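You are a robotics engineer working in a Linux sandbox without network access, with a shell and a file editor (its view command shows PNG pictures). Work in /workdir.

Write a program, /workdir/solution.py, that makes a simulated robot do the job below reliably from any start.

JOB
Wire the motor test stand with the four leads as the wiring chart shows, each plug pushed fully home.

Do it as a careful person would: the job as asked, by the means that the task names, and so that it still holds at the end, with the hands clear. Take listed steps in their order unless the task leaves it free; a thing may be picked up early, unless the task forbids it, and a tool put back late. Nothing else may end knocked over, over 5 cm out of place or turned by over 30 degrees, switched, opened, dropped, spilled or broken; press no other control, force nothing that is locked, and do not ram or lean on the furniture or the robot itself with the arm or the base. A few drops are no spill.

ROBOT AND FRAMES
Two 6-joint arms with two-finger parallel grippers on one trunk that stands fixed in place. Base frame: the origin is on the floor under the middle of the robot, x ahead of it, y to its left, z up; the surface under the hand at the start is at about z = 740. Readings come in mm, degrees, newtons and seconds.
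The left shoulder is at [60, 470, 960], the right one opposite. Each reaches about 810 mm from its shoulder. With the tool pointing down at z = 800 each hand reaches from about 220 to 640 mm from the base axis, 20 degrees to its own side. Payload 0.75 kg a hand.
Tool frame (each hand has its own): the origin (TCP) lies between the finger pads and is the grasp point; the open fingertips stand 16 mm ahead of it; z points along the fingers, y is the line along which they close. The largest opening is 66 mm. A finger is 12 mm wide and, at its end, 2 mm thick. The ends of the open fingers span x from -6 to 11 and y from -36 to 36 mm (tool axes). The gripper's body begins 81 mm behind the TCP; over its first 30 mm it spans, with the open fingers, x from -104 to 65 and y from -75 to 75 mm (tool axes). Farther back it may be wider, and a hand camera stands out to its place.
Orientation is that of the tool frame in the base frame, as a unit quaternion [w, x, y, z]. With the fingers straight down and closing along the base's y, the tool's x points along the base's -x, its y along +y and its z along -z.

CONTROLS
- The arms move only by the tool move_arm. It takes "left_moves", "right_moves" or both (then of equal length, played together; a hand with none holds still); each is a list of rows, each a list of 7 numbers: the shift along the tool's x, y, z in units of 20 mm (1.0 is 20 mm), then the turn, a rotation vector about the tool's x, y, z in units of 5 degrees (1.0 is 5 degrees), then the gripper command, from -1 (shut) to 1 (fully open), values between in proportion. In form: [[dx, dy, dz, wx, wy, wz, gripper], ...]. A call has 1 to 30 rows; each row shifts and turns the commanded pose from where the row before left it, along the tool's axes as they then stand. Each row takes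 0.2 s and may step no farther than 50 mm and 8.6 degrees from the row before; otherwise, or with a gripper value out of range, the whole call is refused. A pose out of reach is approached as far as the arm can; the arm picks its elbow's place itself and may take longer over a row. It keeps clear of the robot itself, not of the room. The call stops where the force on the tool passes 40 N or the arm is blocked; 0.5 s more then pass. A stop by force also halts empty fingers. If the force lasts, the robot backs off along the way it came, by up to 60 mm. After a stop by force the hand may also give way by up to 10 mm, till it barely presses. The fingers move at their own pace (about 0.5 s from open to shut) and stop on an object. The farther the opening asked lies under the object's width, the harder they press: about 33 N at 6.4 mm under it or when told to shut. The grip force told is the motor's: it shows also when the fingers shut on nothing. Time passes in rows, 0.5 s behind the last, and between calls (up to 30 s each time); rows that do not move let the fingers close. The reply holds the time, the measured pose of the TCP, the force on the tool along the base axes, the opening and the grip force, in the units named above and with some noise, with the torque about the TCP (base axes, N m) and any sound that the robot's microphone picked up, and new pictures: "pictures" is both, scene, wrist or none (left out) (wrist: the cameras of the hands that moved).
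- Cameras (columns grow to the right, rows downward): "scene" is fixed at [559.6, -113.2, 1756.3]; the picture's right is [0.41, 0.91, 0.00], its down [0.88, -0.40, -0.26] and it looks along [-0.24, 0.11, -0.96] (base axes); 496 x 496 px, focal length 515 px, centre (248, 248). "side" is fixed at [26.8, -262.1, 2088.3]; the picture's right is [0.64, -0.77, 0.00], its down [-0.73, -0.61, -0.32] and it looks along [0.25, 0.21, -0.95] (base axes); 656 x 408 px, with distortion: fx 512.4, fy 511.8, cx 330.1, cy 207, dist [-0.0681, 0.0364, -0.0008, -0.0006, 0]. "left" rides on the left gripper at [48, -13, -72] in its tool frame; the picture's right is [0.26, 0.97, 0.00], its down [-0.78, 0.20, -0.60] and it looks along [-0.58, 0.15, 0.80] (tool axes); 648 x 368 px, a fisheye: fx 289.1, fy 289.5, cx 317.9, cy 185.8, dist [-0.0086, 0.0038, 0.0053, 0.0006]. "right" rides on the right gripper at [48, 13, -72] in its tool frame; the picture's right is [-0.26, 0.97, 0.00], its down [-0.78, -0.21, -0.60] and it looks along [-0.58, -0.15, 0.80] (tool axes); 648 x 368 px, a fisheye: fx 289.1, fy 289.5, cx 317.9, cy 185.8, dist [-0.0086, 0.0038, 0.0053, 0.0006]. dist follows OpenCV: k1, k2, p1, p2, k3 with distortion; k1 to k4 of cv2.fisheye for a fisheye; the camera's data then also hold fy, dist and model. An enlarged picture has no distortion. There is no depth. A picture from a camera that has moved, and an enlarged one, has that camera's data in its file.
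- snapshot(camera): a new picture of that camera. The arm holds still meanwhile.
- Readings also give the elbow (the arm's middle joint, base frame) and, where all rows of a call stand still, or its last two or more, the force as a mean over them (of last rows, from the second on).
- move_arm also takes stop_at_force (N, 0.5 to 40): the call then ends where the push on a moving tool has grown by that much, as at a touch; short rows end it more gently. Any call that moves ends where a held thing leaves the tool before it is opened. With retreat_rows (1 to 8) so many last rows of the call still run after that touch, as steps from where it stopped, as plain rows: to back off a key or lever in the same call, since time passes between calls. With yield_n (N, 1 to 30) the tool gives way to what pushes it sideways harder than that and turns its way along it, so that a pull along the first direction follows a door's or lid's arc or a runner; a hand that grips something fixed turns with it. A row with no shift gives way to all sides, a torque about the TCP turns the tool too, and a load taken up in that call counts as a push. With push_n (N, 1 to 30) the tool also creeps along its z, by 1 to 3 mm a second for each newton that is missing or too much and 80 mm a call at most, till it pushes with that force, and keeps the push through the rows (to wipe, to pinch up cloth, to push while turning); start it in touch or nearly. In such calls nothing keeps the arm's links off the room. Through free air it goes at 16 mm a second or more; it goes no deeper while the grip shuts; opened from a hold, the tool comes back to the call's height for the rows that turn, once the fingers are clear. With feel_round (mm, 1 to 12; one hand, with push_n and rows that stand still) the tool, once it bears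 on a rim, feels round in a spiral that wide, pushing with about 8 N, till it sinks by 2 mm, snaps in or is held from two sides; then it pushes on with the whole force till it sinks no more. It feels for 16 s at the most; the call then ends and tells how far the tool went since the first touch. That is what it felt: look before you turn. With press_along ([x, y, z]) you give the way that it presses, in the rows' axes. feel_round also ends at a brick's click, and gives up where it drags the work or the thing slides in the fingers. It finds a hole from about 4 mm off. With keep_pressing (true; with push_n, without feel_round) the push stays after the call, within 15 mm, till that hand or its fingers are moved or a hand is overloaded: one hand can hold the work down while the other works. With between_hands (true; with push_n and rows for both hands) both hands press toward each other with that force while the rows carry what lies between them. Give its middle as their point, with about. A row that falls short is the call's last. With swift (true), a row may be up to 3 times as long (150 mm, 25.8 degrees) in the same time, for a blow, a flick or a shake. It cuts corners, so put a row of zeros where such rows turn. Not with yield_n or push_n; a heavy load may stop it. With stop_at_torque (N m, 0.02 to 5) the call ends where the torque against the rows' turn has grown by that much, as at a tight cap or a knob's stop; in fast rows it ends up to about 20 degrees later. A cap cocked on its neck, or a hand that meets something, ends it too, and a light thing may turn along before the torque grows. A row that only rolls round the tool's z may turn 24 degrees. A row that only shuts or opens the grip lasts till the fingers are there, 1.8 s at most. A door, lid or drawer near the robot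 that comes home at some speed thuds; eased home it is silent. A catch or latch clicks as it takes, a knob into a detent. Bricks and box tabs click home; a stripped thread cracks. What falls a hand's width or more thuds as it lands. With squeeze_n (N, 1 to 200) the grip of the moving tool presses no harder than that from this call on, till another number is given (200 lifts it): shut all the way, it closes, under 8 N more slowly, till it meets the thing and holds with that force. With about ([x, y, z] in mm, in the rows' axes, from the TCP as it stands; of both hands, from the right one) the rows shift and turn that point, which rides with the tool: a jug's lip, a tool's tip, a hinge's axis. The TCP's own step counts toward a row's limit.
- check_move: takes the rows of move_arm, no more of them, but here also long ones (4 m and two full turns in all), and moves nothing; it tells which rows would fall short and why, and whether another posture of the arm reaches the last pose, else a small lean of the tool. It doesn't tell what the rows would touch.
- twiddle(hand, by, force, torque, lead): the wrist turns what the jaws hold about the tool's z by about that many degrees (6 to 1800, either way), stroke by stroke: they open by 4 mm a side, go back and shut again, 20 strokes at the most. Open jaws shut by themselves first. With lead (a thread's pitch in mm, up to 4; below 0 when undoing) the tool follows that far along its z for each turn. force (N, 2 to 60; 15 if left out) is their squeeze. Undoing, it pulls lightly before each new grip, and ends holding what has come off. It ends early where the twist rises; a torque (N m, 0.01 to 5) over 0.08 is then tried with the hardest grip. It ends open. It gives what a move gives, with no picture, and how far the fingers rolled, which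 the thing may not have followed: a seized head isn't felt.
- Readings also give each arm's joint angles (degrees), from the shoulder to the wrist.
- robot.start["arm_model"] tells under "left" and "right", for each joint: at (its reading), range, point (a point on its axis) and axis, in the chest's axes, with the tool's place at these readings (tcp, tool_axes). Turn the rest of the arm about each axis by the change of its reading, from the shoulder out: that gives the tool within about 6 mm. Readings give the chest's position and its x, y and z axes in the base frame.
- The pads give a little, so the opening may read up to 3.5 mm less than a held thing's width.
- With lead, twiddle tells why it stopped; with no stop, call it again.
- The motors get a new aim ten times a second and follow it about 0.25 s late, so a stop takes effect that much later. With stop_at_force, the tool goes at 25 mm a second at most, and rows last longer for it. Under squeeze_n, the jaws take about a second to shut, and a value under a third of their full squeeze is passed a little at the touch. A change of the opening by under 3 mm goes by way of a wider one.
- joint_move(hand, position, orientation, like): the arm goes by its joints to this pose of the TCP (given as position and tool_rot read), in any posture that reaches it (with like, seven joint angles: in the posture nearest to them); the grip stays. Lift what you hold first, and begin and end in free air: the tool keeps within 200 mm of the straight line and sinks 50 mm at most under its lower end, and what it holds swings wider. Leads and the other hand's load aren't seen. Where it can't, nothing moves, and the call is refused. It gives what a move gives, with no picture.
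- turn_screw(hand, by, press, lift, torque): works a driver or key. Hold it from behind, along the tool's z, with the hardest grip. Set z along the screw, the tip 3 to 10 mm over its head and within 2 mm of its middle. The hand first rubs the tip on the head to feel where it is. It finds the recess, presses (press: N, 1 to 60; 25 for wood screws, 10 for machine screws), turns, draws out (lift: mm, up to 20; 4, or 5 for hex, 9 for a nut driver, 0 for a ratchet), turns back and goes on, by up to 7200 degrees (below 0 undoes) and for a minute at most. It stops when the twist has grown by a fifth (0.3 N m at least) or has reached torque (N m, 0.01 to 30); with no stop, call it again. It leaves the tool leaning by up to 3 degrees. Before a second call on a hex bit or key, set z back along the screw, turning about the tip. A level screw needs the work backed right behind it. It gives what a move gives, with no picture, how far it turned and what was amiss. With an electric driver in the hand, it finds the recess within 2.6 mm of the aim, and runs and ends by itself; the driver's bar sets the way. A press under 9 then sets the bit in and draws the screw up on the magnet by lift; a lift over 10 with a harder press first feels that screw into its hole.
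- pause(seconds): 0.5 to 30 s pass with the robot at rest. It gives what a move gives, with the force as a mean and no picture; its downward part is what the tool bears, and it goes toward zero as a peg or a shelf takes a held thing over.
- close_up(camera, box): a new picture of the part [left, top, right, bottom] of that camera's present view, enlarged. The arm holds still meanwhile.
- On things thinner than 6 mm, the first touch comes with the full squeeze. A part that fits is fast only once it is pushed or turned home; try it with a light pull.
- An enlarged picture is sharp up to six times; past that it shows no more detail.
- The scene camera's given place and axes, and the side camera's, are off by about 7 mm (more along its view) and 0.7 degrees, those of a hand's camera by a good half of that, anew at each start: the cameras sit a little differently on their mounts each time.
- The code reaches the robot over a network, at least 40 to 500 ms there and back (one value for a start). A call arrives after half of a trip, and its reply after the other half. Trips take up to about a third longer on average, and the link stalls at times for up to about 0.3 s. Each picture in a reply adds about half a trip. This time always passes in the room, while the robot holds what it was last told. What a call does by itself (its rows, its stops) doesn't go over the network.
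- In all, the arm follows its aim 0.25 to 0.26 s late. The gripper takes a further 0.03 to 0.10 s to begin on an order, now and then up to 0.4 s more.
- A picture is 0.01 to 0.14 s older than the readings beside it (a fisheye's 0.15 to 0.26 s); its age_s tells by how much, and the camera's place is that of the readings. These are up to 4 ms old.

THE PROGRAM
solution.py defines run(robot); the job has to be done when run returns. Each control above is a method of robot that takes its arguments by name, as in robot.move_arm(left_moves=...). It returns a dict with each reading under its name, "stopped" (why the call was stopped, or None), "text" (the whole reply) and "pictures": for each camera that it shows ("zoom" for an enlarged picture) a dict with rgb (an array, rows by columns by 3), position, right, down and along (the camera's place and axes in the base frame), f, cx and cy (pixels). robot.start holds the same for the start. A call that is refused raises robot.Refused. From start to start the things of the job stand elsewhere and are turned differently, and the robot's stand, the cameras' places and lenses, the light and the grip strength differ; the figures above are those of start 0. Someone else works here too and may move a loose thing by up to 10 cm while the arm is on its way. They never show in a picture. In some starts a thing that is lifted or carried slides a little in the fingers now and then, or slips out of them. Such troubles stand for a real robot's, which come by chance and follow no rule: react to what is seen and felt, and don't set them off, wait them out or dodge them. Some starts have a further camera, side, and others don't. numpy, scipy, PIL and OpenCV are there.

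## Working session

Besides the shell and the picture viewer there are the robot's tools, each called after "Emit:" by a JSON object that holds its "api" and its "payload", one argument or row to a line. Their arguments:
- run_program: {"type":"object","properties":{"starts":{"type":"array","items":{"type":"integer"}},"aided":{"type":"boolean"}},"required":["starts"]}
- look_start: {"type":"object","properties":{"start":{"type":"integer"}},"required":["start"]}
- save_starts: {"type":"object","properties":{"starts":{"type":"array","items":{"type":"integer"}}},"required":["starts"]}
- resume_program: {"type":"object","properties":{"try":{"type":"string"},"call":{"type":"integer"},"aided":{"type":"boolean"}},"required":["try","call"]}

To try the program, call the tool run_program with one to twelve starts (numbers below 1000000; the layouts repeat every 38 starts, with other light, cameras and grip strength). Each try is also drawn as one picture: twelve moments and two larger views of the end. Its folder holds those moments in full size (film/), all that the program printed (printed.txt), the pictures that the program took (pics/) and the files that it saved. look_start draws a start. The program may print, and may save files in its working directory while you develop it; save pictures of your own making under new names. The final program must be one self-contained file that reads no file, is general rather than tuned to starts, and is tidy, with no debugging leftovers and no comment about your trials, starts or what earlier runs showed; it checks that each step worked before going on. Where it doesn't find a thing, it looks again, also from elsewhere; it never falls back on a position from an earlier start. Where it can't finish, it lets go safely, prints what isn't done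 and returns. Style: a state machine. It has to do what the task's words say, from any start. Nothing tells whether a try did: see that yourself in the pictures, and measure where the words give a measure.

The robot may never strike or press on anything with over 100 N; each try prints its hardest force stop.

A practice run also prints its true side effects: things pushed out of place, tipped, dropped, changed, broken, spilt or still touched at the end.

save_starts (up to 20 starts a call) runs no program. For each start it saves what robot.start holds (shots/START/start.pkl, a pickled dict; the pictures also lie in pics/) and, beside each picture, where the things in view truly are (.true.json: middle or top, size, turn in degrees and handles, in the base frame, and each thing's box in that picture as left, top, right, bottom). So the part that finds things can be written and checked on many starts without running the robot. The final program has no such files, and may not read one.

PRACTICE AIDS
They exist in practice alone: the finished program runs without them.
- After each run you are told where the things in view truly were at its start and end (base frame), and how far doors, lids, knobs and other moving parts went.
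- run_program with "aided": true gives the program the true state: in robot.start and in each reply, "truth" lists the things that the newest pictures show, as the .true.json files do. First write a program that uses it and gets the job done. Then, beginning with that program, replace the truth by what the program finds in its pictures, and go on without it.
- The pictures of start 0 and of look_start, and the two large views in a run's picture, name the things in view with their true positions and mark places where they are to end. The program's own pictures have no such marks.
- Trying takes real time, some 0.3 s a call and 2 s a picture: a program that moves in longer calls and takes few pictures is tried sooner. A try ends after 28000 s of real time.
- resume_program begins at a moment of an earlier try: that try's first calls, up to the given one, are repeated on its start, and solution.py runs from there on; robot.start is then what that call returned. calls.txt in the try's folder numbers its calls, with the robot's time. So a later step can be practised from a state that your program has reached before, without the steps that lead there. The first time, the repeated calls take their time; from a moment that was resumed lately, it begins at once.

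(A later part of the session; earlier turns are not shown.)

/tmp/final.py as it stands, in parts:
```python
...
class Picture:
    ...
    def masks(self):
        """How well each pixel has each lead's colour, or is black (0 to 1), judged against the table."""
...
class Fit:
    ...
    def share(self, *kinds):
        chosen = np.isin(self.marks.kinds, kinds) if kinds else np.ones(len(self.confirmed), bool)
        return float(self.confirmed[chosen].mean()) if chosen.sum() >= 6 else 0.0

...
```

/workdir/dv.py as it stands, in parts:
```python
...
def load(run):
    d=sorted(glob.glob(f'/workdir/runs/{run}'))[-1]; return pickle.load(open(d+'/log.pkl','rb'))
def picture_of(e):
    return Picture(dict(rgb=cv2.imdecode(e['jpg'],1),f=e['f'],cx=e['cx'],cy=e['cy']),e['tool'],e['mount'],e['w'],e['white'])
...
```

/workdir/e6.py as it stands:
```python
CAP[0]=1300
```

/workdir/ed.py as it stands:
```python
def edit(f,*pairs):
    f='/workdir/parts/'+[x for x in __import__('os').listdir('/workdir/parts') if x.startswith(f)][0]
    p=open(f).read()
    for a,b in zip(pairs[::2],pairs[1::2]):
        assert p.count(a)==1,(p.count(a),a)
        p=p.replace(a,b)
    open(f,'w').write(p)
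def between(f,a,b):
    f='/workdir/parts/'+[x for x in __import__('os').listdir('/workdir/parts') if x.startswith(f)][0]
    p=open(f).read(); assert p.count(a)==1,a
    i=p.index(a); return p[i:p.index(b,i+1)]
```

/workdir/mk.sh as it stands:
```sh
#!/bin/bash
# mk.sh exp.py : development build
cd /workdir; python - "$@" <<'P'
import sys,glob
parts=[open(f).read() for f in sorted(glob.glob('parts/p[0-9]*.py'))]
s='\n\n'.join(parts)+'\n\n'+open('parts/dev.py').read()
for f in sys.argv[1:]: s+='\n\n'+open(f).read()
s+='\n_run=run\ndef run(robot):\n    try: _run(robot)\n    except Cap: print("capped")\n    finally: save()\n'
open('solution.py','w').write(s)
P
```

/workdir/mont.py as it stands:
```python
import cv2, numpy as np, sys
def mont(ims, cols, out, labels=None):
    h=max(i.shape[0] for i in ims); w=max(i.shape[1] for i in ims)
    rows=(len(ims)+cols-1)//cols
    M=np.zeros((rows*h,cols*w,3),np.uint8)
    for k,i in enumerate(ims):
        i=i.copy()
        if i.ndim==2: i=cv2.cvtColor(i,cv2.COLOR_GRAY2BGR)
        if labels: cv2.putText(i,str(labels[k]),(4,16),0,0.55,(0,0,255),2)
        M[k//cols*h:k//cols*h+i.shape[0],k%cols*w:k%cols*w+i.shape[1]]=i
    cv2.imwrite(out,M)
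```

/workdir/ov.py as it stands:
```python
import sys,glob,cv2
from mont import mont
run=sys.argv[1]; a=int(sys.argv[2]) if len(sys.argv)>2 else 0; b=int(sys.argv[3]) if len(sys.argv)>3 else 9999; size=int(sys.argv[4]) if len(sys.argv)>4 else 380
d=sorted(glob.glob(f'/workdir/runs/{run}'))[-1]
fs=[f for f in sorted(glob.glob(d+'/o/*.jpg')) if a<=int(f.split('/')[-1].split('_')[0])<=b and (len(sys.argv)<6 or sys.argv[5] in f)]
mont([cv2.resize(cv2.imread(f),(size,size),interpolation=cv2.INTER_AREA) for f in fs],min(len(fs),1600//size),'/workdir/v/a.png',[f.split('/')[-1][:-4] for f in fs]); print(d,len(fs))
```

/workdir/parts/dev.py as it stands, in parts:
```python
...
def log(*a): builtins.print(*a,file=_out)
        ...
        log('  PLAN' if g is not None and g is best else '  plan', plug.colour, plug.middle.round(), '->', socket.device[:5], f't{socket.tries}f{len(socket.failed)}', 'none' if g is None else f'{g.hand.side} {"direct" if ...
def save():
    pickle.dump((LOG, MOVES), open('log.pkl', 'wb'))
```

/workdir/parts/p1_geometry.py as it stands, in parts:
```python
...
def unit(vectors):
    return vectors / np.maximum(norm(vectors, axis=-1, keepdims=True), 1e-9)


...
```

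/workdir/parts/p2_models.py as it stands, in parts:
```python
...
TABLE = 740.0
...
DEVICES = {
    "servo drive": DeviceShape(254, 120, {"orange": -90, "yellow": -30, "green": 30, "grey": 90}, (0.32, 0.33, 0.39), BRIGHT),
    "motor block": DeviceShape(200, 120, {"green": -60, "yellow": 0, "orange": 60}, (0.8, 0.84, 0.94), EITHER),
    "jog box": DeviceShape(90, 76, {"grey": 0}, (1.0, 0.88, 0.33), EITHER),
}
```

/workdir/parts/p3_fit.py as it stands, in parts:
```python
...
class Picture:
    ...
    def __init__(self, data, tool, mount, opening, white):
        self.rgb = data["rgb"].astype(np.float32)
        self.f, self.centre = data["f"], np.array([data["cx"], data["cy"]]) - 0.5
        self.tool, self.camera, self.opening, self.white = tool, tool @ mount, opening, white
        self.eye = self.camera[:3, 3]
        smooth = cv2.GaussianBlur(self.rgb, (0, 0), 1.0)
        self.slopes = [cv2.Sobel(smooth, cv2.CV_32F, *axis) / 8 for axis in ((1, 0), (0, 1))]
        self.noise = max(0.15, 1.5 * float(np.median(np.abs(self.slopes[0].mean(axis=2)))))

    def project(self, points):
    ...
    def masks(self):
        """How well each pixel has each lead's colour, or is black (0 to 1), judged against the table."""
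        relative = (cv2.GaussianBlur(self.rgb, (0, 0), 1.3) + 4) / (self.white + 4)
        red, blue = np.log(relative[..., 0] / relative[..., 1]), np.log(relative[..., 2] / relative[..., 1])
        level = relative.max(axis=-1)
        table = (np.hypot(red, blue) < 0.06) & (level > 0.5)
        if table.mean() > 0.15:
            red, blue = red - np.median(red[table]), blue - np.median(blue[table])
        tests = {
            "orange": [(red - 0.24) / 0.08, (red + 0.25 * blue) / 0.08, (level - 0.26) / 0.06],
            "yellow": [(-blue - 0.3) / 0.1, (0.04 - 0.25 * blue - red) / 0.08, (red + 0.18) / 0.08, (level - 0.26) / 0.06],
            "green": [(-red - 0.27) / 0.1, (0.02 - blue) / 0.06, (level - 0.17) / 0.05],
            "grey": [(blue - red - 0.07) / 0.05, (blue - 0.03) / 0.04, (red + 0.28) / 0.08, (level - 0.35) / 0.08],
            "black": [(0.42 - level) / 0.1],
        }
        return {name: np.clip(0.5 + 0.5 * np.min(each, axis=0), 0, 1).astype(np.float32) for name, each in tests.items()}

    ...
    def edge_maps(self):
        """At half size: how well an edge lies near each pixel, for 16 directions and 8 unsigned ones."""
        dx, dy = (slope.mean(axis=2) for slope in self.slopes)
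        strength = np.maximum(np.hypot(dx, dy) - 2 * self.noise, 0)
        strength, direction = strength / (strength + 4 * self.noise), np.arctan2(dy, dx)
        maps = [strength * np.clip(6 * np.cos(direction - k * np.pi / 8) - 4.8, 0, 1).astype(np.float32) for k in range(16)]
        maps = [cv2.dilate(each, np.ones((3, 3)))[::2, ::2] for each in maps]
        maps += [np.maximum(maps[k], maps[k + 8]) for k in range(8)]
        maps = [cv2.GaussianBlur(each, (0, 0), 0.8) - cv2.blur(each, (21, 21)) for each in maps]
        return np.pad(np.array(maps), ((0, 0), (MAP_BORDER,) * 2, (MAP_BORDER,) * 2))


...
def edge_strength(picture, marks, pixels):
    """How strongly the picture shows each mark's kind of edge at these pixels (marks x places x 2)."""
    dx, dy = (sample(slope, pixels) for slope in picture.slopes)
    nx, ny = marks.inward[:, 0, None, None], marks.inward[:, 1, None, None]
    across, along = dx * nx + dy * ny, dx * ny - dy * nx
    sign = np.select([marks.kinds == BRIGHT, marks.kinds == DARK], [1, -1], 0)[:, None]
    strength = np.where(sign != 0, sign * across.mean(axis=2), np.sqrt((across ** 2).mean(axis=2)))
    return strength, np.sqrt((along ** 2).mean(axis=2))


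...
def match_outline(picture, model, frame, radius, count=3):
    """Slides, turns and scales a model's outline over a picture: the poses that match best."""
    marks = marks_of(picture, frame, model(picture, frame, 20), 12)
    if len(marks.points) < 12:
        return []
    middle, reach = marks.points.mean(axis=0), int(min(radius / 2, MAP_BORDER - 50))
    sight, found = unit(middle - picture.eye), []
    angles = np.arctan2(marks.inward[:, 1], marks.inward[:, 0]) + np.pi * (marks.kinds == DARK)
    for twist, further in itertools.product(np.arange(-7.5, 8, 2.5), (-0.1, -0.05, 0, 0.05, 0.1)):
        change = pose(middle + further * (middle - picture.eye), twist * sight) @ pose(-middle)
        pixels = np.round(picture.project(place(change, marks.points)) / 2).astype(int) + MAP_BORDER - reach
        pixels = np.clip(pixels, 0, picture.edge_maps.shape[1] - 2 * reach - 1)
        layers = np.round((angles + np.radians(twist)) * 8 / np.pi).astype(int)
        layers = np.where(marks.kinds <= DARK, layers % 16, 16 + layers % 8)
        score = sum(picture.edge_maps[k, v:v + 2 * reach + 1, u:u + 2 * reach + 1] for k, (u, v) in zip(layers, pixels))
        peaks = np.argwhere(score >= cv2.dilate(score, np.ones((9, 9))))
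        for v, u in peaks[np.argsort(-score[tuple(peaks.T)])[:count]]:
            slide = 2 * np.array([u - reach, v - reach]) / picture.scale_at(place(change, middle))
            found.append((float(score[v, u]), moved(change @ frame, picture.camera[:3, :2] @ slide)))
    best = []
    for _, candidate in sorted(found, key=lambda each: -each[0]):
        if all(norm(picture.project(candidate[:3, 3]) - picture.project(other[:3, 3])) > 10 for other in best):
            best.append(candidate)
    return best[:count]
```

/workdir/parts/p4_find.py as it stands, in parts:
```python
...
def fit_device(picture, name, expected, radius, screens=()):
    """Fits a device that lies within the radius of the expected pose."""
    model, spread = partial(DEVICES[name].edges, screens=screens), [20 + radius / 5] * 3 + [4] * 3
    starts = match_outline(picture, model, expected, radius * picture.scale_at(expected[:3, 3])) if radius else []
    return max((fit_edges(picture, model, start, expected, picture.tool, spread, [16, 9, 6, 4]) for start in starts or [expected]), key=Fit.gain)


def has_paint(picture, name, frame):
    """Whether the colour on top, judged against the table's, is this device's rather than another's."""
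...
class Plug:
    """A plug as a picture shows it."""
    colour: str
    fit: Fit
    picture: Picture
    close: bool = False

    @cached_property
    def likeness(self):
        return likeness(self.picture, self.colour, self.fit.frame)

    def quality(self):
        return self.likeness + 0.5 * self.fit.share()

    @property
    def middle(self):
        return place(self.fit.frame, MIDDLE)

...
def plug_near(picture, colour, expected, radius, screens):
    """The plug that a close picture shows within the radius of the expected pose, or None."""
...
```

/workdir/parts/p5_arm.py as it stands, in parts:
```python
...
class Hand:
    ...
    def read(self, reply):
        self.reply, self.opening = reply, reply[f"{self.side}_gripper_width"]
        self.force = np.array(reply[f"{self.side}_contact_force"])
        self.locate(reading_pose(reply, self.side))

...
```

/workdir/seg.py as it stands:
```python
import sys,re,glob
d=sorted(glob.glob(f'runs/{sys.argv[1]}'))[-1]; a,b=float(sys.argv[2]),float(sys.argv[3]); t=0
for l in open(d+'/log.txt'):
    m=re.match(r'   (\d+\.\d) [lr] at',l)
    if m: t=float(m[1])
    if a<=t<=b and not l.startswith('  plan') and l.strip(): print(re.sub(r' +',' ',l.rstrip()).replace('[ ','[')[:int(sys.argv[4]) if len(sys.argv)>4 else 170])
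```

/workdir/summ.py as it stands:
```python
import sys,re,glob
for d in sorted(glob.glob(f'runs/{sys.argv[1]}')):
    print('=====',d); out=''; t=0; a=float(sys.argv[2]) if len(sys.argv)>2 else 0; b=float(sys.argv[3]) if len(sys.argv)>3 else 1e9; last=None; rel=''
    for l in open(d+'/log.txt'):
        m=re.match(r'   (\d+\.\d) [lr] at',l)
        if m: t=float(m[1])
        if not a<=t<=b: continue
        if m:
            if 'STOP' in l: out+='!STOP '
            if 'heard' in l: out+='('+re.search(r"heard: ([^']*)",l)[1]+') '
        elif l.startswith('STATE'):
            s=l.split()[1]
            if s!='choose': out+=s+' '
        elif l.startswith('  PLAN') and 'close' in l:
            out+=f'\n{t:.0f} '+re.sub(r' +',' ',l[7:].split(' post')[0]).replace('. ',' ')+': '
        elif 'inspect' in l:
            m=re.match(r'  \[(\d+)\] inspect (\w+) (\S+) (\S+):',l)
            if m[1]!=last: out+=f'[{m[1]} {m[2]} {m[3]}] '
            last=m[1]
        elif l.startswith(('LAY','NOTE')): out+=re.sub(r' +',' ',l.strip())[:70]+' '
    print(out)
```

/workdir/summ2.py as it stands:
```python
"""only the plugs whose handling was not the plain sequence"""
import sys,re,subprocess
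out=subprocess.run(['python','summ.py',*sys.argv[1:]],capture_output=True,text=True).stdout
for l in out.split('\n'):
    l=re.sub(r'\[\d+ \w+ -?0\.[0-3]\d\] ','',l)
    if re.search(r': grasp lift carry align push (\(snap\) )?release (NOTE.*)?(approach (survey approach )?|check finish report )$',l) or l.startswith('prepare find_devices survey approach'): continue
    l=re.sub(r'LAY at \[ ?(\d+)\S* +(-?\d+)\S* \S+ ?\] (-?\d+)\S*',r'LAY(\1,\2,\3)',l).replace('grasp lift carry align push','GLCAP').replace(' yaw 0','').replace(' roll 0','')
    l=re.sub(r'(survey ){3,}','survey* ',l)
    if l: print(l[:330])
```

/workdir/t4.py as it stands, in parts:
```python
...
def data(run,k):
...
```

View /workdir/v/a.png

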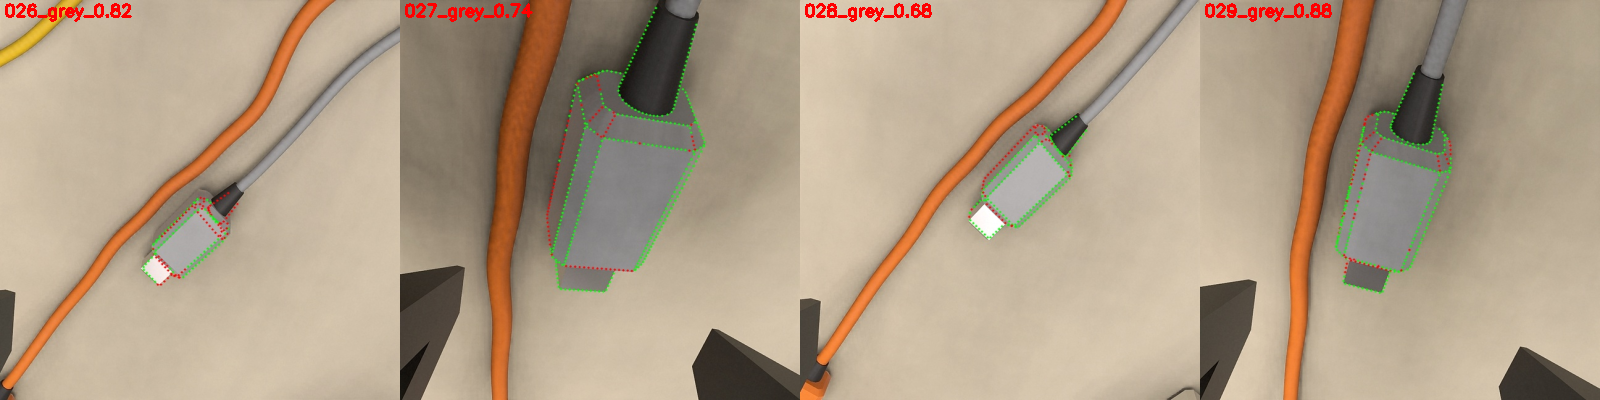

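```bash
cd /workdir; python - <<'E'
from ed import *
edit('p4',"        return self.likeness + 0.5 * self.fit.share()\n","        return self.likeness + 0.5 * self.fit.share() - max(0, TABLE - 2 - self.middle[2]) / 40\n")
edit('p3','''        self.rgb = data["rgb"].astype(np.float32)
''','''        self.rgb = data["rgb"]
''','''        smooth = cv2.GaussianBlur(self.rgb, (0, 0), 1.0)
        self.slopes = [cv2.Sobel(smooth, cv2.CV_32F, *axis) / 8 for axis in ((1, 0), (0, 1))]
        self.noise = max(0.15, 1.5 * float(np.median(np.abs(self.slopes[0].mean(axis=2)))))
''','''        self.noise = max(0.15, 1.5 * float(np.median(np.abs(self.slopes()[0].mean(axis=2)))))

    def smoothed(self, sigma):
        return cv2.GaussianBlur(self.rgb.astype(np.float32), (0, 0), sigma)

    @lru_cache(maxsize=1)
    def slopes(self):
        smooth = self.smoothed(1.0)
        return [cv2.Sobel(smooth, cv2.CV_32F, *axis) / 8 for axis in ((1, 0), (0, 1))]
''',"(cv2.GaussianBlur(self.rgb, (0, 0), 1.3) + 4) / (self.white + 4)","(self.smoothed(1.3) + 4) / (self.white + 4).astype(np.float32)",
'''    @cached_property
    def edge_maps(self):''','''    @lru_cache(maxsize=1)
    def edge_maps(self):''',"for slope in self.slopes)","for slope in self.slopes())","for slope in picture.slopes)","for slope in picture.slopes())",
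"    sight, found = unit(middle - picture.eye), []\n","    sight, maps, found = unit(middle - picture.eye), picture.edge_maps(), []\n",
"picture.edge_maps.shape[1]","maps.shape[1]","picture.edge_maps[k,","maps[k,")
edit('dev',"def save():\n","def save():\n    import resource; log('RSS', resource.getrusage(resource.RUSAGE_SELF).ru_maxrss//1024, 'cpu', time.process_time())\n")
E
./mk.sh e6.py; python -c "import solution; print('ok')"; cat > t13.py <<'E'
exec(open('dv.py').read())
show=lambda *a:None
L,_=load('029_start23')
for i in (4,5,26):
    pic=picture_of(L[i]); print(pic.rgb.dtype,pic.rgb.shape,pic.masks['grey'].dtype, pic.edge_maps().dtype)
    for tag,fr,sh in L[i]['fits']:
        if tag in DEVICES: print(tag, sh, fit_device(pic,tag,fr,30).share(), has_paint(pic,tag,fr))
        else: p=plug_near(pic,tag.split()[0],fr,50,[]); print(tag,sh,p.fit.share(),p.middle)
E
python t13.py
```

```text
ok
uint8 (648, 648, 3) float32 float32
jog box 0.9681357166532637 0.9497711585384141 True
jog box 0.9673634275891297 0.9496000536851598 True
uint8 (648, 648, 3) float32 float32
servo drive 0.7522922824005914 0.7512511149540037 True
servo drive 0.9536842105263158 0.9494736842105264 True
servo drive 0.6563165098873356 0.660111893725187 True
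uint8 (648, 648, 3) float32 float32
yellow 0.98 0.8853503184713376 0.8894787693660433 [ 202.35 -346.86  743.05]
```

Emit:
{"api": "run_program", "payload": {
  "starts": [14,16,18,19,20,21,43,49]
}}

```text
start 14: the program ran to its end; ended at 651 s after 564 calls; force stops 0; side effects: none; picture: runs/030_start14/film.png
truly, at the start (base frame, mm): orange lead middle [472.0, -151.0, 747.0]; orange plug middle [488.0, 50.0, 750.0], turned 0.0 degrees; orange plug middle [435.0, -351.0, 751.0], turned 169.0 degrees; grey lead middle [405.0, 52.0, 745.0]; grey plug middle [444.0, 230.0, 748.0], turned -13.0 degrees; grey plug middle [361.0, -125.0, 749.0], turned 166.0 degrees; yellow lead middle [461.0, -185.0, 743.0]; yellow plug middle [426.0, 65.0, 748.0], turned 7.0 degrees; yellow plug middle [494.0, -436.0, 748.0], turned -173.0 degrees; green lead middle [375.0, 11.0, 743.0]; green plug middle [359.0, 323.0, 747.0], turned 3.0 degrees; green plug middle [388.0, -301.0, 747.0], turned -177.0 degrees; wiring chart middle [767.0, 93.0, 873.0], turned -88.0 degrees
truly, at the end (base frame, mm): orange lead middle [412.0, -75.0, 765.0]; orange plug middle [519.0, 5.0, 777.0], turned -90.0 degrees; orange plug middle [519.0, -155.0, 776.0], turned -90.0 degrees; grey lead middle [443.0, 214.0, 777.0]; grey plug middle [518.0, 320.0, 776.0], turned -90.0 degrees; grey plug middle [518.0, 185.0, 776.0], turned -90.0 degrees; yellow lead middle [402.0, -75.0, 756.0]; yellow plug middle [519.0, 65.0, 776.0], turned -90.0 degrees; yellow plug middle [519.0, -215.0, 776.0], turned -90.0 degrees; green lead middle [402.0, -53.0, 755.0]; green plug middle [518.0, 125.0, 776.0], turned -90.0 degrees; green plug middle [519.0, -275.0, 776.0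], turned -90.0 degrees
All eight plugs are home.

start 16: the program ran to its end; ended at 539 s after 497 calls; force stops 0; side effects: none; picture: runs/030_start16/film.png
truly, at the start (base frame, mm): orange lead middle [424.0, -51.0, 745.0]; orange plug middle [428.0, 152.0, 750.0], turned -2.0 degrees; orange plug middle [416.0, -254.0, 750.0], turned 178.0 degrees; grey lead middle [422.0, 69.0, 747.0]; grey plug middle [441.0, 248.0, 748.0], turned -18.0 degrees; grey plug middle [442.0, -112.0, 749.0], turned -170.0 degrees; yellow lead middle [289.0, -165.0, 743.0]; yellow plug middle [258.0, 86.0, 748.0], turned 7.0 degrees; yellow plug middle [317.0, -417.0, 748.0], turned -173.0 degrees; green lead middle [290.0, 33.0, 743.0]; green plug middle [221.0, 337.0, 747.0], turned 13.0 degrees; green plug middle [359.0, -272.0, 747.0], turned -167.0 degrees; wiring chart middle [718.0, 59.0, 873.0], turned -87.0 degrees
truly, at the end (base frame, mm): orange lead middle [362.0, -75.0, 762.0]; orange plug middle [469.0, 5.0, 776.0], turned -90.0 degrees; orange plug middle [469.0, -155.0, 776.0], turned -90.0 degrees; grey lead middle [371.0, 252.0, 760.0]; grey plug middle [468.0, 320.0, 776.0], turned -90.0 degrees; grey plug middle [468.0, 185.0, 776.0], turned -90.0 degrees; yellow lead middle [351.0, -74.0, 756.0]; yellow plug middle [469.0, 65.0, 776.0], turned -90.0 degrees; yellow plug middle [469.0, -215.0, 776.0], turned -90.0 degrees; green lead middle [337.0, -73.0, 755.0]; green plug middle [468.0, 125.0, 776.0], turned -90.0 degrees; green plug middle [469.0, -275.0, 776.0], turned -90.0 degrees
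All eight plugs are home.

start 18: the program ran to its end; ended at 592 s after 556 calls; force stops 1, the hardest at 40 N; side effects: none; picture: runs/030_start18/film.png
truly, at the start (base frame, mm): orange lead middle [456.0, -91.0, 745.0]; orange plug middle [442.0, 112.0, 750.0], turned 4.0 degrees; orange plug middle [468.0, -293.0, 750.0], turned -176.0 degrees; grey lead middle [412.0, 189.0, 746.0]; grey plug middle [258.0, 224.0, 748.0], turned 104.0 degrees; grey plug middle [486.0, 42.0, 748.0], turned -167.0 degrees; yellow lead middle [387.0, 12.0, 743.0]; yellow plug middle [455.0, 256.0, 748.0], turned -13.0 degrees; yellow plug middle [330.0, -234.0, 748.0], turned 169.0 degrees; green lead middle [397.0, 150.0, 744.0]; green plug middle [384.0, 462.0, 747.0], turned 2.0 degrees; green plug middle [412.0, -162.0, 747.0], turned -177.0 degrees
truly, at the end (base frame, mm): orange lead middle [412.0, -25.0, 763.0]; orange plug middle [519.0, 55.0, 776.0], turned -90.0 degrees; orange plug middle [519.0, -105.0, 776.0], turned -90.0 degrees; grey lead middle [435.0, 299.0, 758.0]; grey plug middle [518.0, 370.0, 776.0], turned -90.0 degrees; grey plug middle [518.0, 235.0, 776.0], turned 90.0 degrees; yellow lead middle [407.0, -32.0, 756.0]; yellow plug middle [519.0, 115.0, 776.0], turned -90.0 degrees; yellow plug middle [519.0, -165.0, 776.0], turned -90.0 degrees; green lead middle [399.0, -8.0, 755.0]; green plug middle [518.0, 175.0, 776.0], turned -90.0 degrees; green plug middle [519.0, -225.0, 776.0], turned -90.0 degrees
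All eight plugs are home.

start 19: the program ran to its end; ended at 566 s after 410 calls; force stops 0; side effects: none; picture: runs/030_start19/film.png
truly, at the start (base frame, mm): orange lead middle [392.0, -78.0, 745.0]; orange plug middle [404.0, 125.0, 750.0], turned -4.0 degrees; orange plug middle [376.0, -280.0, 750.0], turned 176.0 degrees; grey lead middle [405.0, 191.0, 744.0]; grey plug middle [364.0, 368.0, 748.0], turned 13.0 degrees; grey plug middle [444.0, 13.0, 748.0], turned -167.0 degrees; yellow lead middle [311.0, -151.0, 743.0]; yellow plug middle [316.0, 102.0, 748.0], turned -2.0 degrees; yellow plug middle [302.0, -404.0, 748.0], turned 178.0 degrees; green lead middle [327.0, 77.0, 743.0]; green plug middle [320.0, 389.0, 747.0], turned 1.0 degrees; green plug middle [331.0, -235.0, 747.0], turned -179.0 degrees
truly, at the end (base frame, mm): orange lead middle [362.0, -75.0, 763.0]; orange plug middle [469.0, 5.0, 776.0], turned -90.0 degrees; orange plug middle [469.0, -155.0, 776.0], turned -90.0 degrees; grey lead middle [371.0, 251.0, 760.0]; grey plug middle [468.0, 320.0, 776.0], turned -90.0 degrees; grey plug middle [468.0, 185.0, 776.0], turned -90.0 degrees; yellow lead middle [351.0, -75.0, 756.0]; yellow plug middle [469.0, 65.0, 776.0], turned -90.0 degrees; yellow plug middle [469.0, -215.0, 776.0], turned -90.0 degrees; green lead middle [340.0, -68.0, 754.0]; green plug middle [468.0, 125.0, 776.0], turned -90.0 degrees; green plug middle [469.0, -275.0, 776.0], turned -90.0 degrees
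All eight plugs are home.

start 20: the program ran to its end; ended at 597 s after 480 calls; force stops 0; side effects: none; picture: runs/030_start20/film.png
truly, at the start (base frame, mm): orange lead middle [486.0, -180.0, 745.0]; orange plug middle [492.0, 23.0, 750.0], turned -2.0 degrees; orange plug middle [477.0, -383.0, 750.0], turned 178.0 degrees; grey lead middle [468.0, 252.0, 744.0]; grey plug middle [503.0, 431.0, 748.0], turned -11.0 degrees; grey plug middle [435.0, 72.0, 748.0], turned 170.0 degrees; yellow lead middle [447.0, -44.0, 743.0]; yellow plug middle [477.0, 207.0, 748.0], turned -8.0 degrees; yellow plug middle [414.0, -295.0, 748.0], turned 173.0 degrees; green lead middle [325.0, -71.0, 743.0]; green plug middle [352.0, 241.0, 747.0], turned -5.0 degrees; green plug middle [294.0, -382.0, 747.0], turned 175.0 degrees
truly, at the end (base frame, mm): orange lead middle [412.0, -75.0, 762.0]; orange plug middle [519.0, 5.0, 776.0], turned -90.0 degrees; orange plug middle [519.0, -155.0, 776.0], turned -89.0 degrees; grey lead middle [420.0, 255.0, 762.0]; grey plug middle [518.0, 320.0, 776.0], turned -90.0 degrees; grey plug middle [518.0, 185.0, 776.0], turned -90.0 degrees; yellow lead middle [399.0, -74.0, 759.0]; yellow plug middle [519.0, 65.0, 776.0], turned -105.0 degrees; yellow plug middle [519.0, -215.0, 776.0], turned -38.0 degrees; green lead middle [387.0, -78.0, 754.0]; green plug middle [518.0, 125.0, 776.0], turned -90.0 degrees; green plug middle [519.0, -275.0, 776.0], turned -90.0 degrees
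All eight plugs are home.

start 21: the program ran to its end; ended at 470 s after 393 calls; force stops 0; side effects: none; picture: runs/030_start21/film.png
truly, at the start (base frame, mm): orange lead middle [377.0, -104.0, 747.0]; orange plug middle [416.0, 96.0, 750.0], turned -11.0 degrees; orange plug middle [338.0, -303.0, 750.0], turned 171.0 degrees; grey lead middle [372.0, 248.0, 744.0]; grey plug middle [441.0, 417.0, 748.0], turned -21.0 degrees; grey plug middle [284.0, 89.0, 748.0], turned 148.0 degrees; yellow lead middle [259.0, -92.0, 743.0]; yellow plug middle [256.0, 161.0, 748.0], turned 0.0 degrees; yellow plug middle [258.0, -345.0, 748.0], turned -180.0 degrees; green lead middle [355.0, -58.0, 743.0]; green plug middle [294.0, 249.0, 747.0], turned 11.0 degrees; green plug middle [416.0, -364.0, 747.0], turned -169.0 degrees; wiring chart middle [723.0, 14.0, 873.0], turned -92.0 degrees
truly, at the end (base frame, mm): orange lead middle [362.0, -75.0, 762.0]; orange plug middle [469.0, 5.0, 776.0], turned -90.0 degrees; orange plug middle [469.0, -155.0, 776.0], turned -90.0 degrees; grey lead middle [370.0, 254.0, 763.0]; grey plug middle [468.0, 320.0, 776.0], turned -90.0 degrees; grey plug middle [468.0, 185.0, 776.0], turned -90.0 degrees; yellow lead middle [351.0, -74.0, 758.0]; yellow plug middle [469.0, 65.0, 776.0], turned -90.0 degrees; yellow plug middle [469.0, -215.0, 776.0], turned -90.0 degrees; green lead middle [344.0, -79.0, 754.0]; green plug middle [468.0, 125.0, 776.0], turned -90.0 degrees; green plug middle [469.0, -275.0, 776.0], turned -90.0 degrees
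All eight plugs are home.

start 43: the program ran to its end; ended at 555 s after 448 calls; force stops 0; side effects: none; picture: runs/030_start43/film.png
truly, at the start (base frame, mm): orange lead middle [365.0, 55.0, 746.0]; orange plug middle [394.0, 256.0, 750.0], turned -6.0 degrees; orange plug middle [313.0, -141.0, 751.0], turned 162.0 degrees; grey lead middle [425.0, 141.0, 744.0]; grey plug middle [408.0, 323.0, 748.0], turned 5.0 degrees; grey plug middle [439.0, -40.0, 748.0], turned -175.0 degrees; yellow lead middle [340.0, -81.0, 743.0]; yellow plug middle [291.0, 167.0, 748.0], turned 11.0 degrees; yellow plug middle [387.0, -329.0, 748.0], turned -169.0 degrees; green lead middle [242.0, 56.0, 743.0]; green plug middle [292.0, 365.0, 747.0], turned -9.0 degrees; green plug middle [189.0, -252.0, 747.0], turned 171.0 degrees
truly, at the end (base frame, mm): orange lead middle [362.0, -25.0, 764.0]; orange plug middle [469.0, 55.0, 776.0], turned -90.0 degrees; orange plug middle [469.0, -105.0, 776.0], turned -90.0 degrees; grey lead middle [370.0, 303.0, 762.0]; grey plug middle [468.0, 370.0, 776.0], turned -90.0 degrees; grey plug middle [468.0, 235.0, 776.0], turned -90.0 degrees; yellow lead middle [351.0, -24.0, 756.0]; yellow plug middle [469.0, 115.0, 776.0], turned -90.0 degrees; yellow plug middle [469.0, -165.0, 776.0], turned -90.0 degrees; green lead middle [337.0, -25.0, 754.0]; green plug middle [468.0, 175.0, 776.0], turned -90.0 degrees; green plug middle [469.0, -225.0, 776.0], turned -90.0 degrees
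All eight plugs are home.

start 49: the program ran to its end; ended at 1005 s after 617 calls; force stops 0; side effects: none; picture: runs/030_start49/film.png
truly, at the start (base frame, mm): orange lead middle [370.0, -156.0, 746.0]; orange plug middle [357.0, 46.0, 751.0], turned 5.0 degrees; orange plug middle [369.0, -359.0, 750.0], turned 178.0 degrees; grey lead middle [386.0, 86.0, 744.0]; grey plug middle [345.0, 262.0, 748.0], turned 5.0 degrees; grey plug middle [427.0, -89.0, 748.0], turned -176.0 degrees; yellow lead middle [377.0, 15.0, 745.0]; yellow plug middle [426.0, 263.0, 748.0], turned -12.0 degrees; yellow plug middle [327.0, -233.0, 748.0], turned 169.0 degrees; green lead middle [204.0, 35.0, 743.0]; green plug middle [204.0, 348.0, 747.0], turned 0.0 degrees; green plug middle [200.0, -277.0, 747.0], turned 180.0 degrees; wiring chart middle [724.0, 30.0, 873.0], turned -89.0 degrees
truly, at the end (base frame, mm): orange lead middle [362.0, -75.0, 762.0]; orange plug middle [469.0, 5.0, 776.0], turned -90.0 degrees; orange plug middle [469.0, -155.0, 776.0], turned -90.0 degrees; grey lead middle [333.0, 231.0, 754.0]; grey plug middle [351.0, 306.0, 752.0], turned -107.0 degrees; grey plug middle [468.0, 185.0, 776.0], turned -90.0 degrees; yellow lead middle [351.0, -75.0, 756.0]; yellow plug middle [469.0, 65.0, 776.0], turned -90.0 degrees; yellow plug middle [469.0, -215.0, 776.0], turned -90.0 degrees; green lead middle [337.0, -76.0, 754.0]; green plug middle [468.0, 125.0, 776.0], turned -90.0 degrees; green plug middle [468.0, -275.0, 776.0], turned -90.0 degrees
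Not done: the grey plug is not home in the jog box.
```

```bash
cd /workdir; python summ2.py '030_*'; grep -h RSS runs/030_*/log.txt
```

```text
===== runs/030_start14
73 orange [495 44 747.] -> servo t0f0 left SHIFT st -17 op 35 dep 3.8 roll -18 tilt 0 hind 0.0 cost 7.9: grasp lift lay_down LAY(440,31,-0) approach 
103 orange [423 36 758.] -> servo t1f0 left direct st -22 op 35 dep 1.2 tilt 34 hind 0.4 cost 2.3: GLCAP withdraw align push (snap) release approach survey approach 
494 green [363 268 742.] -> servo t0f0 left direct st -22 op 37 dep -1.2 tilt 20 hind 4.6 cost 6.8: grasp lift carry (pop) align push (snap) release check [185 grey 5.30] [186 grey -8.65] [187 grey 5.43] survey approach 
===== runs/030_start16
134 grey [449 49 745.] -> servo t0f0 left direct st -26 op 29 dep -0.8 tilt 34 hind 0.5 cost 4.0: GLCAP withdraw align push withdraw align push (snap) release approach 
209 orange [ 430 -235 745.] -> motor t0f0 right direct st -17 op 35 dep 2.3 tilt 20 hind 0.0 cost 0.6: GLCAP withdraw align push (snap) release approach 
351 yellow [259 123 746.] -> servo t0f0 left direct st -17 op 30 dep -2.2 roll 7 tilt 20 hind 0.7 cost 3.8: GLCAP (snap) release survey approach 
414 green [215 333 741.] -> servo t0f0 left RAKE17 st -48 op 8 dep -1.0.0 tilt -36 yaw -103.94557563217384 hind 0.0 cost 6.1: rake approach 
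===== runs/030_start18
73 grey [268 231 743.] -> jog b t0f0 left direct st -17 op 35 dep 1.1 tilt 10 hind 0.0 cost 1.9: GLCAP withdraw align push (snap) release approach 
129 grey [507 133 748.] -> servo t0f0 left direct st -26 op 29 dep 0.4 roll 14 tilt 27 hind 0.0 cost 4.9: GLCAP withdraw align push (snap) release approach 
184 orange [445 115 752.] -> servo t0f0 left direct st -17 op 35 dep 7.2 tilt 15 hind 0.0 cost 0.3: GLCAP (snap) !STOP release approach survey approach 
248 orange [ 425 -230 745.] -> motor t0f0 right direct st -17 op 35 dep 6.8 tilt 20 hind 0.0 cost 0.0: GLCAP withdraw align push (snap) release approach 
346 yellow [388 260 743.] -> servo t0f0 left direct st -26 op 24 dep -0.2 tilt 20 hind 4.4 cost 6.7: GLCAP withdraw align push (snap) release approach approach 
409 green [385 471 744.] -> servo t0f0 left direct st -17 op 37 dep 3.3 tilt 20 hind 0.0 cost 0.0: GLCAP withdraw align push (snap) release approach 
466 green [ 418 -153 744.] -> motor t0f0 right direct st -13 op 31 dep -1.2 tilt 20 hind 5.4 cost 7.9: GLCAP (snap) release check [195 yellow 0.96] [196 yellow 0.93] [197 yellow 0.93] approach 
538 yellow [ 523 -153 772.] -> motor t1f0 right direct st -22 op 24 dep 4.3 tilt 20 hind 0.0 cost 1.0: grasp let_go approach 
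546 yellow [ 518 -159 777.] -> motor t2f1 right direct st -17.0 op 30 dep 4.0.0 tilt 20.0 hind 0.0 cost 0.1: grasp push release check finish report 
===== runs/030_start19
252 orange [ 376 -294 749.] -> motor t0f0 right direct st -17 op 35 dep 6.8 tilt 20 hind 0.0 cost 0.0: GLCAP withdraw align push (snap) release approach 
===== runs/030_start20
257 yellow [481 200 747.] -> servo t0f0 left SHIFT st -8 op 30 dep 2.5 roll -10 tilt -20 hind 0.0 cost 12.9: grasp lift lay_down LAY(415,217,82) approach 
284 yellow [391 197 748.] -> servo t1f0 left direct st -17 op 30 dep 0.3 roll -14 tilt 20 hind 0.2 cost 3.2: grasp let_go approach 
470 green [340 239 743.] -> servo t0f0 left direct st -17 op 37 dep 3.3 tilt 20 hind 0.0 cost 0.0: GLCAP (snap) release check [159 grey 0.70] [160 grey 0.71] [161 grey 0.76] approach 
546 grey [518 182 774.] -> servo t1f0 left direct st -17.0 op 35 dep 4.0.0 tilt 27.0 hind 0.0 cost 2.5: grasp push release check finish report 
===== runs/030_start21
===== runs/030_start43
352 yellow [ 391 -296 745.] -> motor t0f0 right direct st -17 op 30 dep 4.3 tilt 20 hind 0.0 cost 0.0: GLCAP (snap) release survey approach 
417 green [ 198 -247 743.] -> motor t0f0 right RAKE-17 st -100 op 8 dep -1.0.0 tilt -36 yaw 99.66745073943179 hind 0.0 cost 7.7: rake approach 
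===== runs/030_start49
153 grey [338 266 748.] -> jog b t0f0 left SHIFT st -17 op 31 dep 8.0 tilt 0 hind 0.0 cost 7.0: grasp let_go approach 
165 grey [337 266 748.] -> jog b t1f1 left SHIFT st -17 op 31 dep 8.0 tilt 0 hind 0.0 cost 7.4: grasp lift lay_down LAY(365,181,37) approach 
203 grey [299 189 752.] -> jog b t2f0 left SHIFT st -17 op 31 dep 2.2 roll 26 tilt 0 hind 0.0 cost 8.4: grasp lift lay_down LAY(340,177,2) approach 
235 grey [316 190 749.] -> jog b t3f0 left SHIFT st -17 op 31 dep 8.0 tilt 0 hind 0.0 cost 7.0: grasp lift lay_down LAY(340,147,-6) approach 
266 grey [299 178 752.] -> jog b t4f0 left SHIFT st -17 op 31 dep 8.0 tilt 0 hind 0.0 cost 7.0: grasp lift lay_down LAY(365,241,17) approach 
299 grey [338 230 754.] -> jog b t5f0 left direct st -17 op 35 dep 4.8 tilt 20 hind 0.0 cost 0.0: grasp lift lay_down LAY(365,153,-18) approach 
334 grey [345 177 746.] -> jog b t6f1 left direct st -17 op 35 dep 4.8 tilt 20 hind 0.0 cost 0.4: grasp lift lay_down LAY(340,111,-47) approach 
362 grey [263 136 751.] -> jog b t7f2 left SHIFT st -17 op 31 dep 4.4 roll 18 tilt 0 hind 0.0 cost 7.9: grasp lift lay_down LAY(290,255,47) approach 
393 grey [272 240 749.] -> jog b t8f0 left SHIFT st -17 op 31 dep 8.0 tilt 0 hind 0.0 cost 7.0: grasp lift lay_down LAY(315,325,29) approach 
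420 grey [292 318 749.] -> jog b t9f0 left SHIFT st -17 op 31 dep 8.0 tilt 0 hind 0.0 cost 7.0: grasp lift lay_down LAY(365,328,26) approach approach 
662 yellow [361 205 747.] -> servo t0f0 left direct st -17 op 30 dep 4.3 tilt 20 hind 0.0 cost 0.0: GLCAP (snap) release survey approach 
744 green [ 197 -270 744.] -> motor t0f0 right RAKE-13 st -48 op 8 dep -1.0.0 tilt -36 yaw 91.42847147970365 hind 0.0 cost 8.6: rake approach 
769 green [ 275 -262 744.] -> motor t1f0 right direct st -17 op 37 dep 3.3 tilt 20 hind 0.0 cost 0.0: GLCAP (snap) release survey approach 
854 green [208 230 745.] -> servo t0f0 left RAKE17 st -48 op 8 dep -1.0.0 tilt -28 yaw -96.72896955874532 hind 0.0 cost 5.8: rake approach 
879 green [274 227 744.] -> servo t1f0 left direct st -26 op 31 dep 3.3 tilt 20 hind 2.4 cost 3.8: GLCAP (snap) release [195 green 0.78] [196 green 0.76] [197 green 0.89] approach 
944 green [462 124 771.] -> servo t2f0 left direct st -17.0 op 37 dep 4.0.0 tilt 34.0 hind 0.0 cost 1.4: grasp push release check finish report 
RSS 401 cpu 63.15205132
RSS 389 cpu 51.927233023
RSS 391 cpu 55.673865156
RSS 355 cpu 38.211269857
RSS 360 cpu 47.424392714
RSS 363 cpu 36.843065218
RSS 410 cpu 42.594109905
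RSS 405 cpu 54.179994849
```

```bash
cd /workdir; python seg.py 030_start49 70 365 170 | grep -v "^ [0-9.]* [lr] at\|PRESS\|both\|REL\|^STATE\|^ green\|^ yellow\|^ orange"; python ov.py 030_start49 40 95 266 grey
```

```text
PLUGS
 grey [426.67 -85.49 744.94] -87 0.94
 grey [347.17 255.1 736.38] 94 0.92
 PLAN grey [427. -85. 745.] -> servo t0f0 left direct st -22 op 35 dep 1.9 roll 7 tilt 27 yaw 0 hind 0.0 cost 2.0 post 3.1
 [25] grey 0.88: share 0.88 n 188 cost 0.1 [428. -102.3 746.8] hd -86.4 [-0.1 -0.3]
 PLAN grey [427. -85. 747.] -> servo t0f0 left direct st -17 op 35 dep 1.9 roll 7 tilt 27 yaw 0 hind 0.0 cost 1.5 post 2.1 close
 [26] grey 0.83: share 0.79 n 305 cost 0.0 [425.7 -103.3 748.7] hd -86.1 [0.2 -0.3]
 [27] grey 0.81: share 0.72 n 313 cost 0.0 [425.1 -103.2 749.2] hd -86.1 [-0. -0.1]
GRASP error [-0.33 1.69 -0.02]
 [28] held: share 0.79 n 256 cost 0.2 [417.5 -94.3 811.1] hd -85.5 [6.2 -0.4]
HELD [-1.11 0.02 0.74] [0.23 0.47 0.72]
 [41] inspect grey 0.00 0.96: share 0.82 n 264 cost 7.0 [479.8 186.8 775.5] hd -0.3 [1.4 -0.1]
 [41] inspect grey 0.00 0.96: share 0.99 n 332 cost 0.0 [478.7 96.6 775.4] hd -0.3 [0.2 0.7]
 PLAN grey [347. 255. 736.] -> jog b t0f0 left direct st -17 op 35 dep 4.8 roll 0 tilt 20 yaw 0 hind 0.0 cost 0.0 post -1.8
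 [42] grey 0.53 on side: share 0.74 n 165 cost 1.5 [339.7 248.8 748.7] hd -83.0 [91.4 -0.6]
 PLAN grey [338. 266. 748.] -> jog b t0f0 left SHIFT st -17 op 31 dep 8.0 roll 0 tilt 0 yaw 0 hind 0.0 cost 7.0 post -3.0 close
 [43] grey 0.94 on side: share 0.65 n 267 cost 1.4 [333.1 280. 747.2] hd 96.9 [89.2 1.8]
 [44] grey 0.79 on side: share 0.81 n 148 cost 0.5 [335.2 282.6 748.4] hd 97.0 [90. 0.1]
 PLAN grey [337. 266. 748.] -> jog b t1f1 left SHIFT st -17 op 31 dep 8.0 roll 0 tilt 0 yaw 0 hind 0.0 cost 7.4 post -2.2 close
 [45] grey 0.87 on side: share 0.78 n 300 cost 0.1 [331.5 287.3 749.2] hd 97.0 [90.4 0.5]
 [46] grey 0.90 on side: share 0.73 n 331 cost 0.0 [331.4 287.8 749.5] hd 97.0 [90.5 0.4]
GRASP error [0.43 0.2 0.06]
LAY at [365. 181.85 750.5 ] 37.393543122430756
 [47] grey 0.88 on side: share 0.91 n 203 cost 18.2 [298. 206.1 751.8] hd 92.4 [56.9 -0.5]
 PLAN grey [299. 189. 752.] -> jog b t2f0 left SHIFT st -17 op 31 dep 2.2 roll 26 tilt 0 yaw 0 hind 0.0 cost 8.4 post -3.0 close
 [48] grey 0.96 on side: share 0.81 n 304 cost 0.1 [294.5 211.3 752.2] hd 92.4 [56.9 0.5]
 [49] grey 0.96 on side: share 0.83 n 348 cost 0.0 [294.4 211.6 752.4] hd 92.4 [56.9 0.4]
GRASP error [0.8 -0.24 -1.03]
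LAY at [340. 177.82 750.5 ] 2.902866308445723
 [50] grey 0.89 on side: share 0.93 n 160 cost 1.9 [331.3 196.9 748.8] hd 23.3 [90.2 0.4]
 PLAN grey [316. 190. 749.] -> jog b t3f0 left SHIFT st -17 op 31 dep 8.0 roll 0 tilt 0 yaw 0 hind 0.0 cost 7.0 post -3.0 close
 [51] grey 0.91 on side: share 0.87 n 303 cost 0.0 [331.4 201.1 749.6] hd 23.4 [90.1 0.4]
 [52] grey 0.88 on side: share 0.76 n 331 cost 0.0 [331.7 201.1 749.4] hd 23.3 [90.1 0.5]
GRASP error [0.06 -0.68 -0.74]
LAY at [340. 147.23 750.5 ] -6.6449388867007855
 [53] grey 0.91 on side: share 0.94 n 201 cost 5.8 [314.9 183.4 751.5] hd 18.4 [47.8 0.1]
 PLAN grey [299. 178. 752.] -> jog b t4f0 left SHIFT st -17 op 31 dep 8.0 roll 0 tilt 0 yaw 0 hind 0.0 cost 7.0 post -3.0 close
 [54] grey 0.73 on side: share 0.84 n 308 cost 47.0 [313.4 187.7 751.3] hd 18.1 [47.4 0.5]
 [55] grey 0.72 on side: share 0.42 n 298 cost 4.8 [313.9 187.6 751.8] hd 18.1 [62.7 0.7]
GRASP error [3.4 -5.15 0.52]
LAY at [365. 241.91 750.5 ] 17.015445068287484
 [56] grey 0.91: share 0.66 n 189 cost 0.4 [353.8 223.7 754.8] hd -21.8 [1.7 -2. ]
 PLAN grey [338. 230. 754.] -> jog b t5f0 left direct st -17 op 35 dep 4.8 roll 0 tilt 20 yaw 0 hind 0.0 cost 0.0 post -2.8 close
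 [57] grey 0.94 on side: share 0.89 n 290 cost 12.7 [353.4 224.1 753.3] hd -21.9 [59.8 0.2]
 [58] grey 0.88 on side: share 0.78 n 309 cost 1.3 [353.2 225. 752.9] hd -19.0 [52.2 0.5]
GRASP error [3.22 0.16 4.92]
 [59] held: share 0.30 n 254 cost 47.9 [344.1 228.1 809.9] hd -19.5 [-10.5 -0.3]
LAY at [365. 153.97 748.5 ] -18.582124784131747
 [60] grey 0.87: share 0.77 n 187 cost 0.3 [356. 163.9 745.5] hd -50.5 [1.2 1. ]
 PLAN grey [345. 177. 746.] -> jog b t6f1 left direct st -17 op 35 dep 4.8 roll 0 tilt 20 yaw 0 hind 0.0 cost 0.4 post -2.0 close
 [61] grey 0.86: share 0.80 n 319 cost 0.1 [355.9 163.7 747.6] hd -50.6 [-0. -0.3]
 [62] grey 0.87 on side: share 0.37 n 367 cost 2.8 [350.3 176.4 750.4] hd -34.9 [121.1 -1.2]
GRASP error [0.56 -0.67 0.32]
 [63] held: share 0.64 n 352 cost 1.7 [343.6 186.7 806.9] hd -47.6 [1.4 0.4]
HELD [0.87 0.36 2.26] [-15.24 0.5 0.79]
LAY at [340. 111.72 748.5 ] -47.59868645776461
 [64] grey 0.83 on side: share 0.88 n 176 cost 13.7 [274.8 148.9 751.1] hd 47.0 [59.6 0.4]
 PLAN grey [263. 136. 751.] -> jog b t7f2 left SHIFT st -17 op 31 dep 4.4 roll 18 tilt 0 yaw 0 hind 0.0 cost 7.9 post -1.4 close
/workdir/runs/030_start49 31
```

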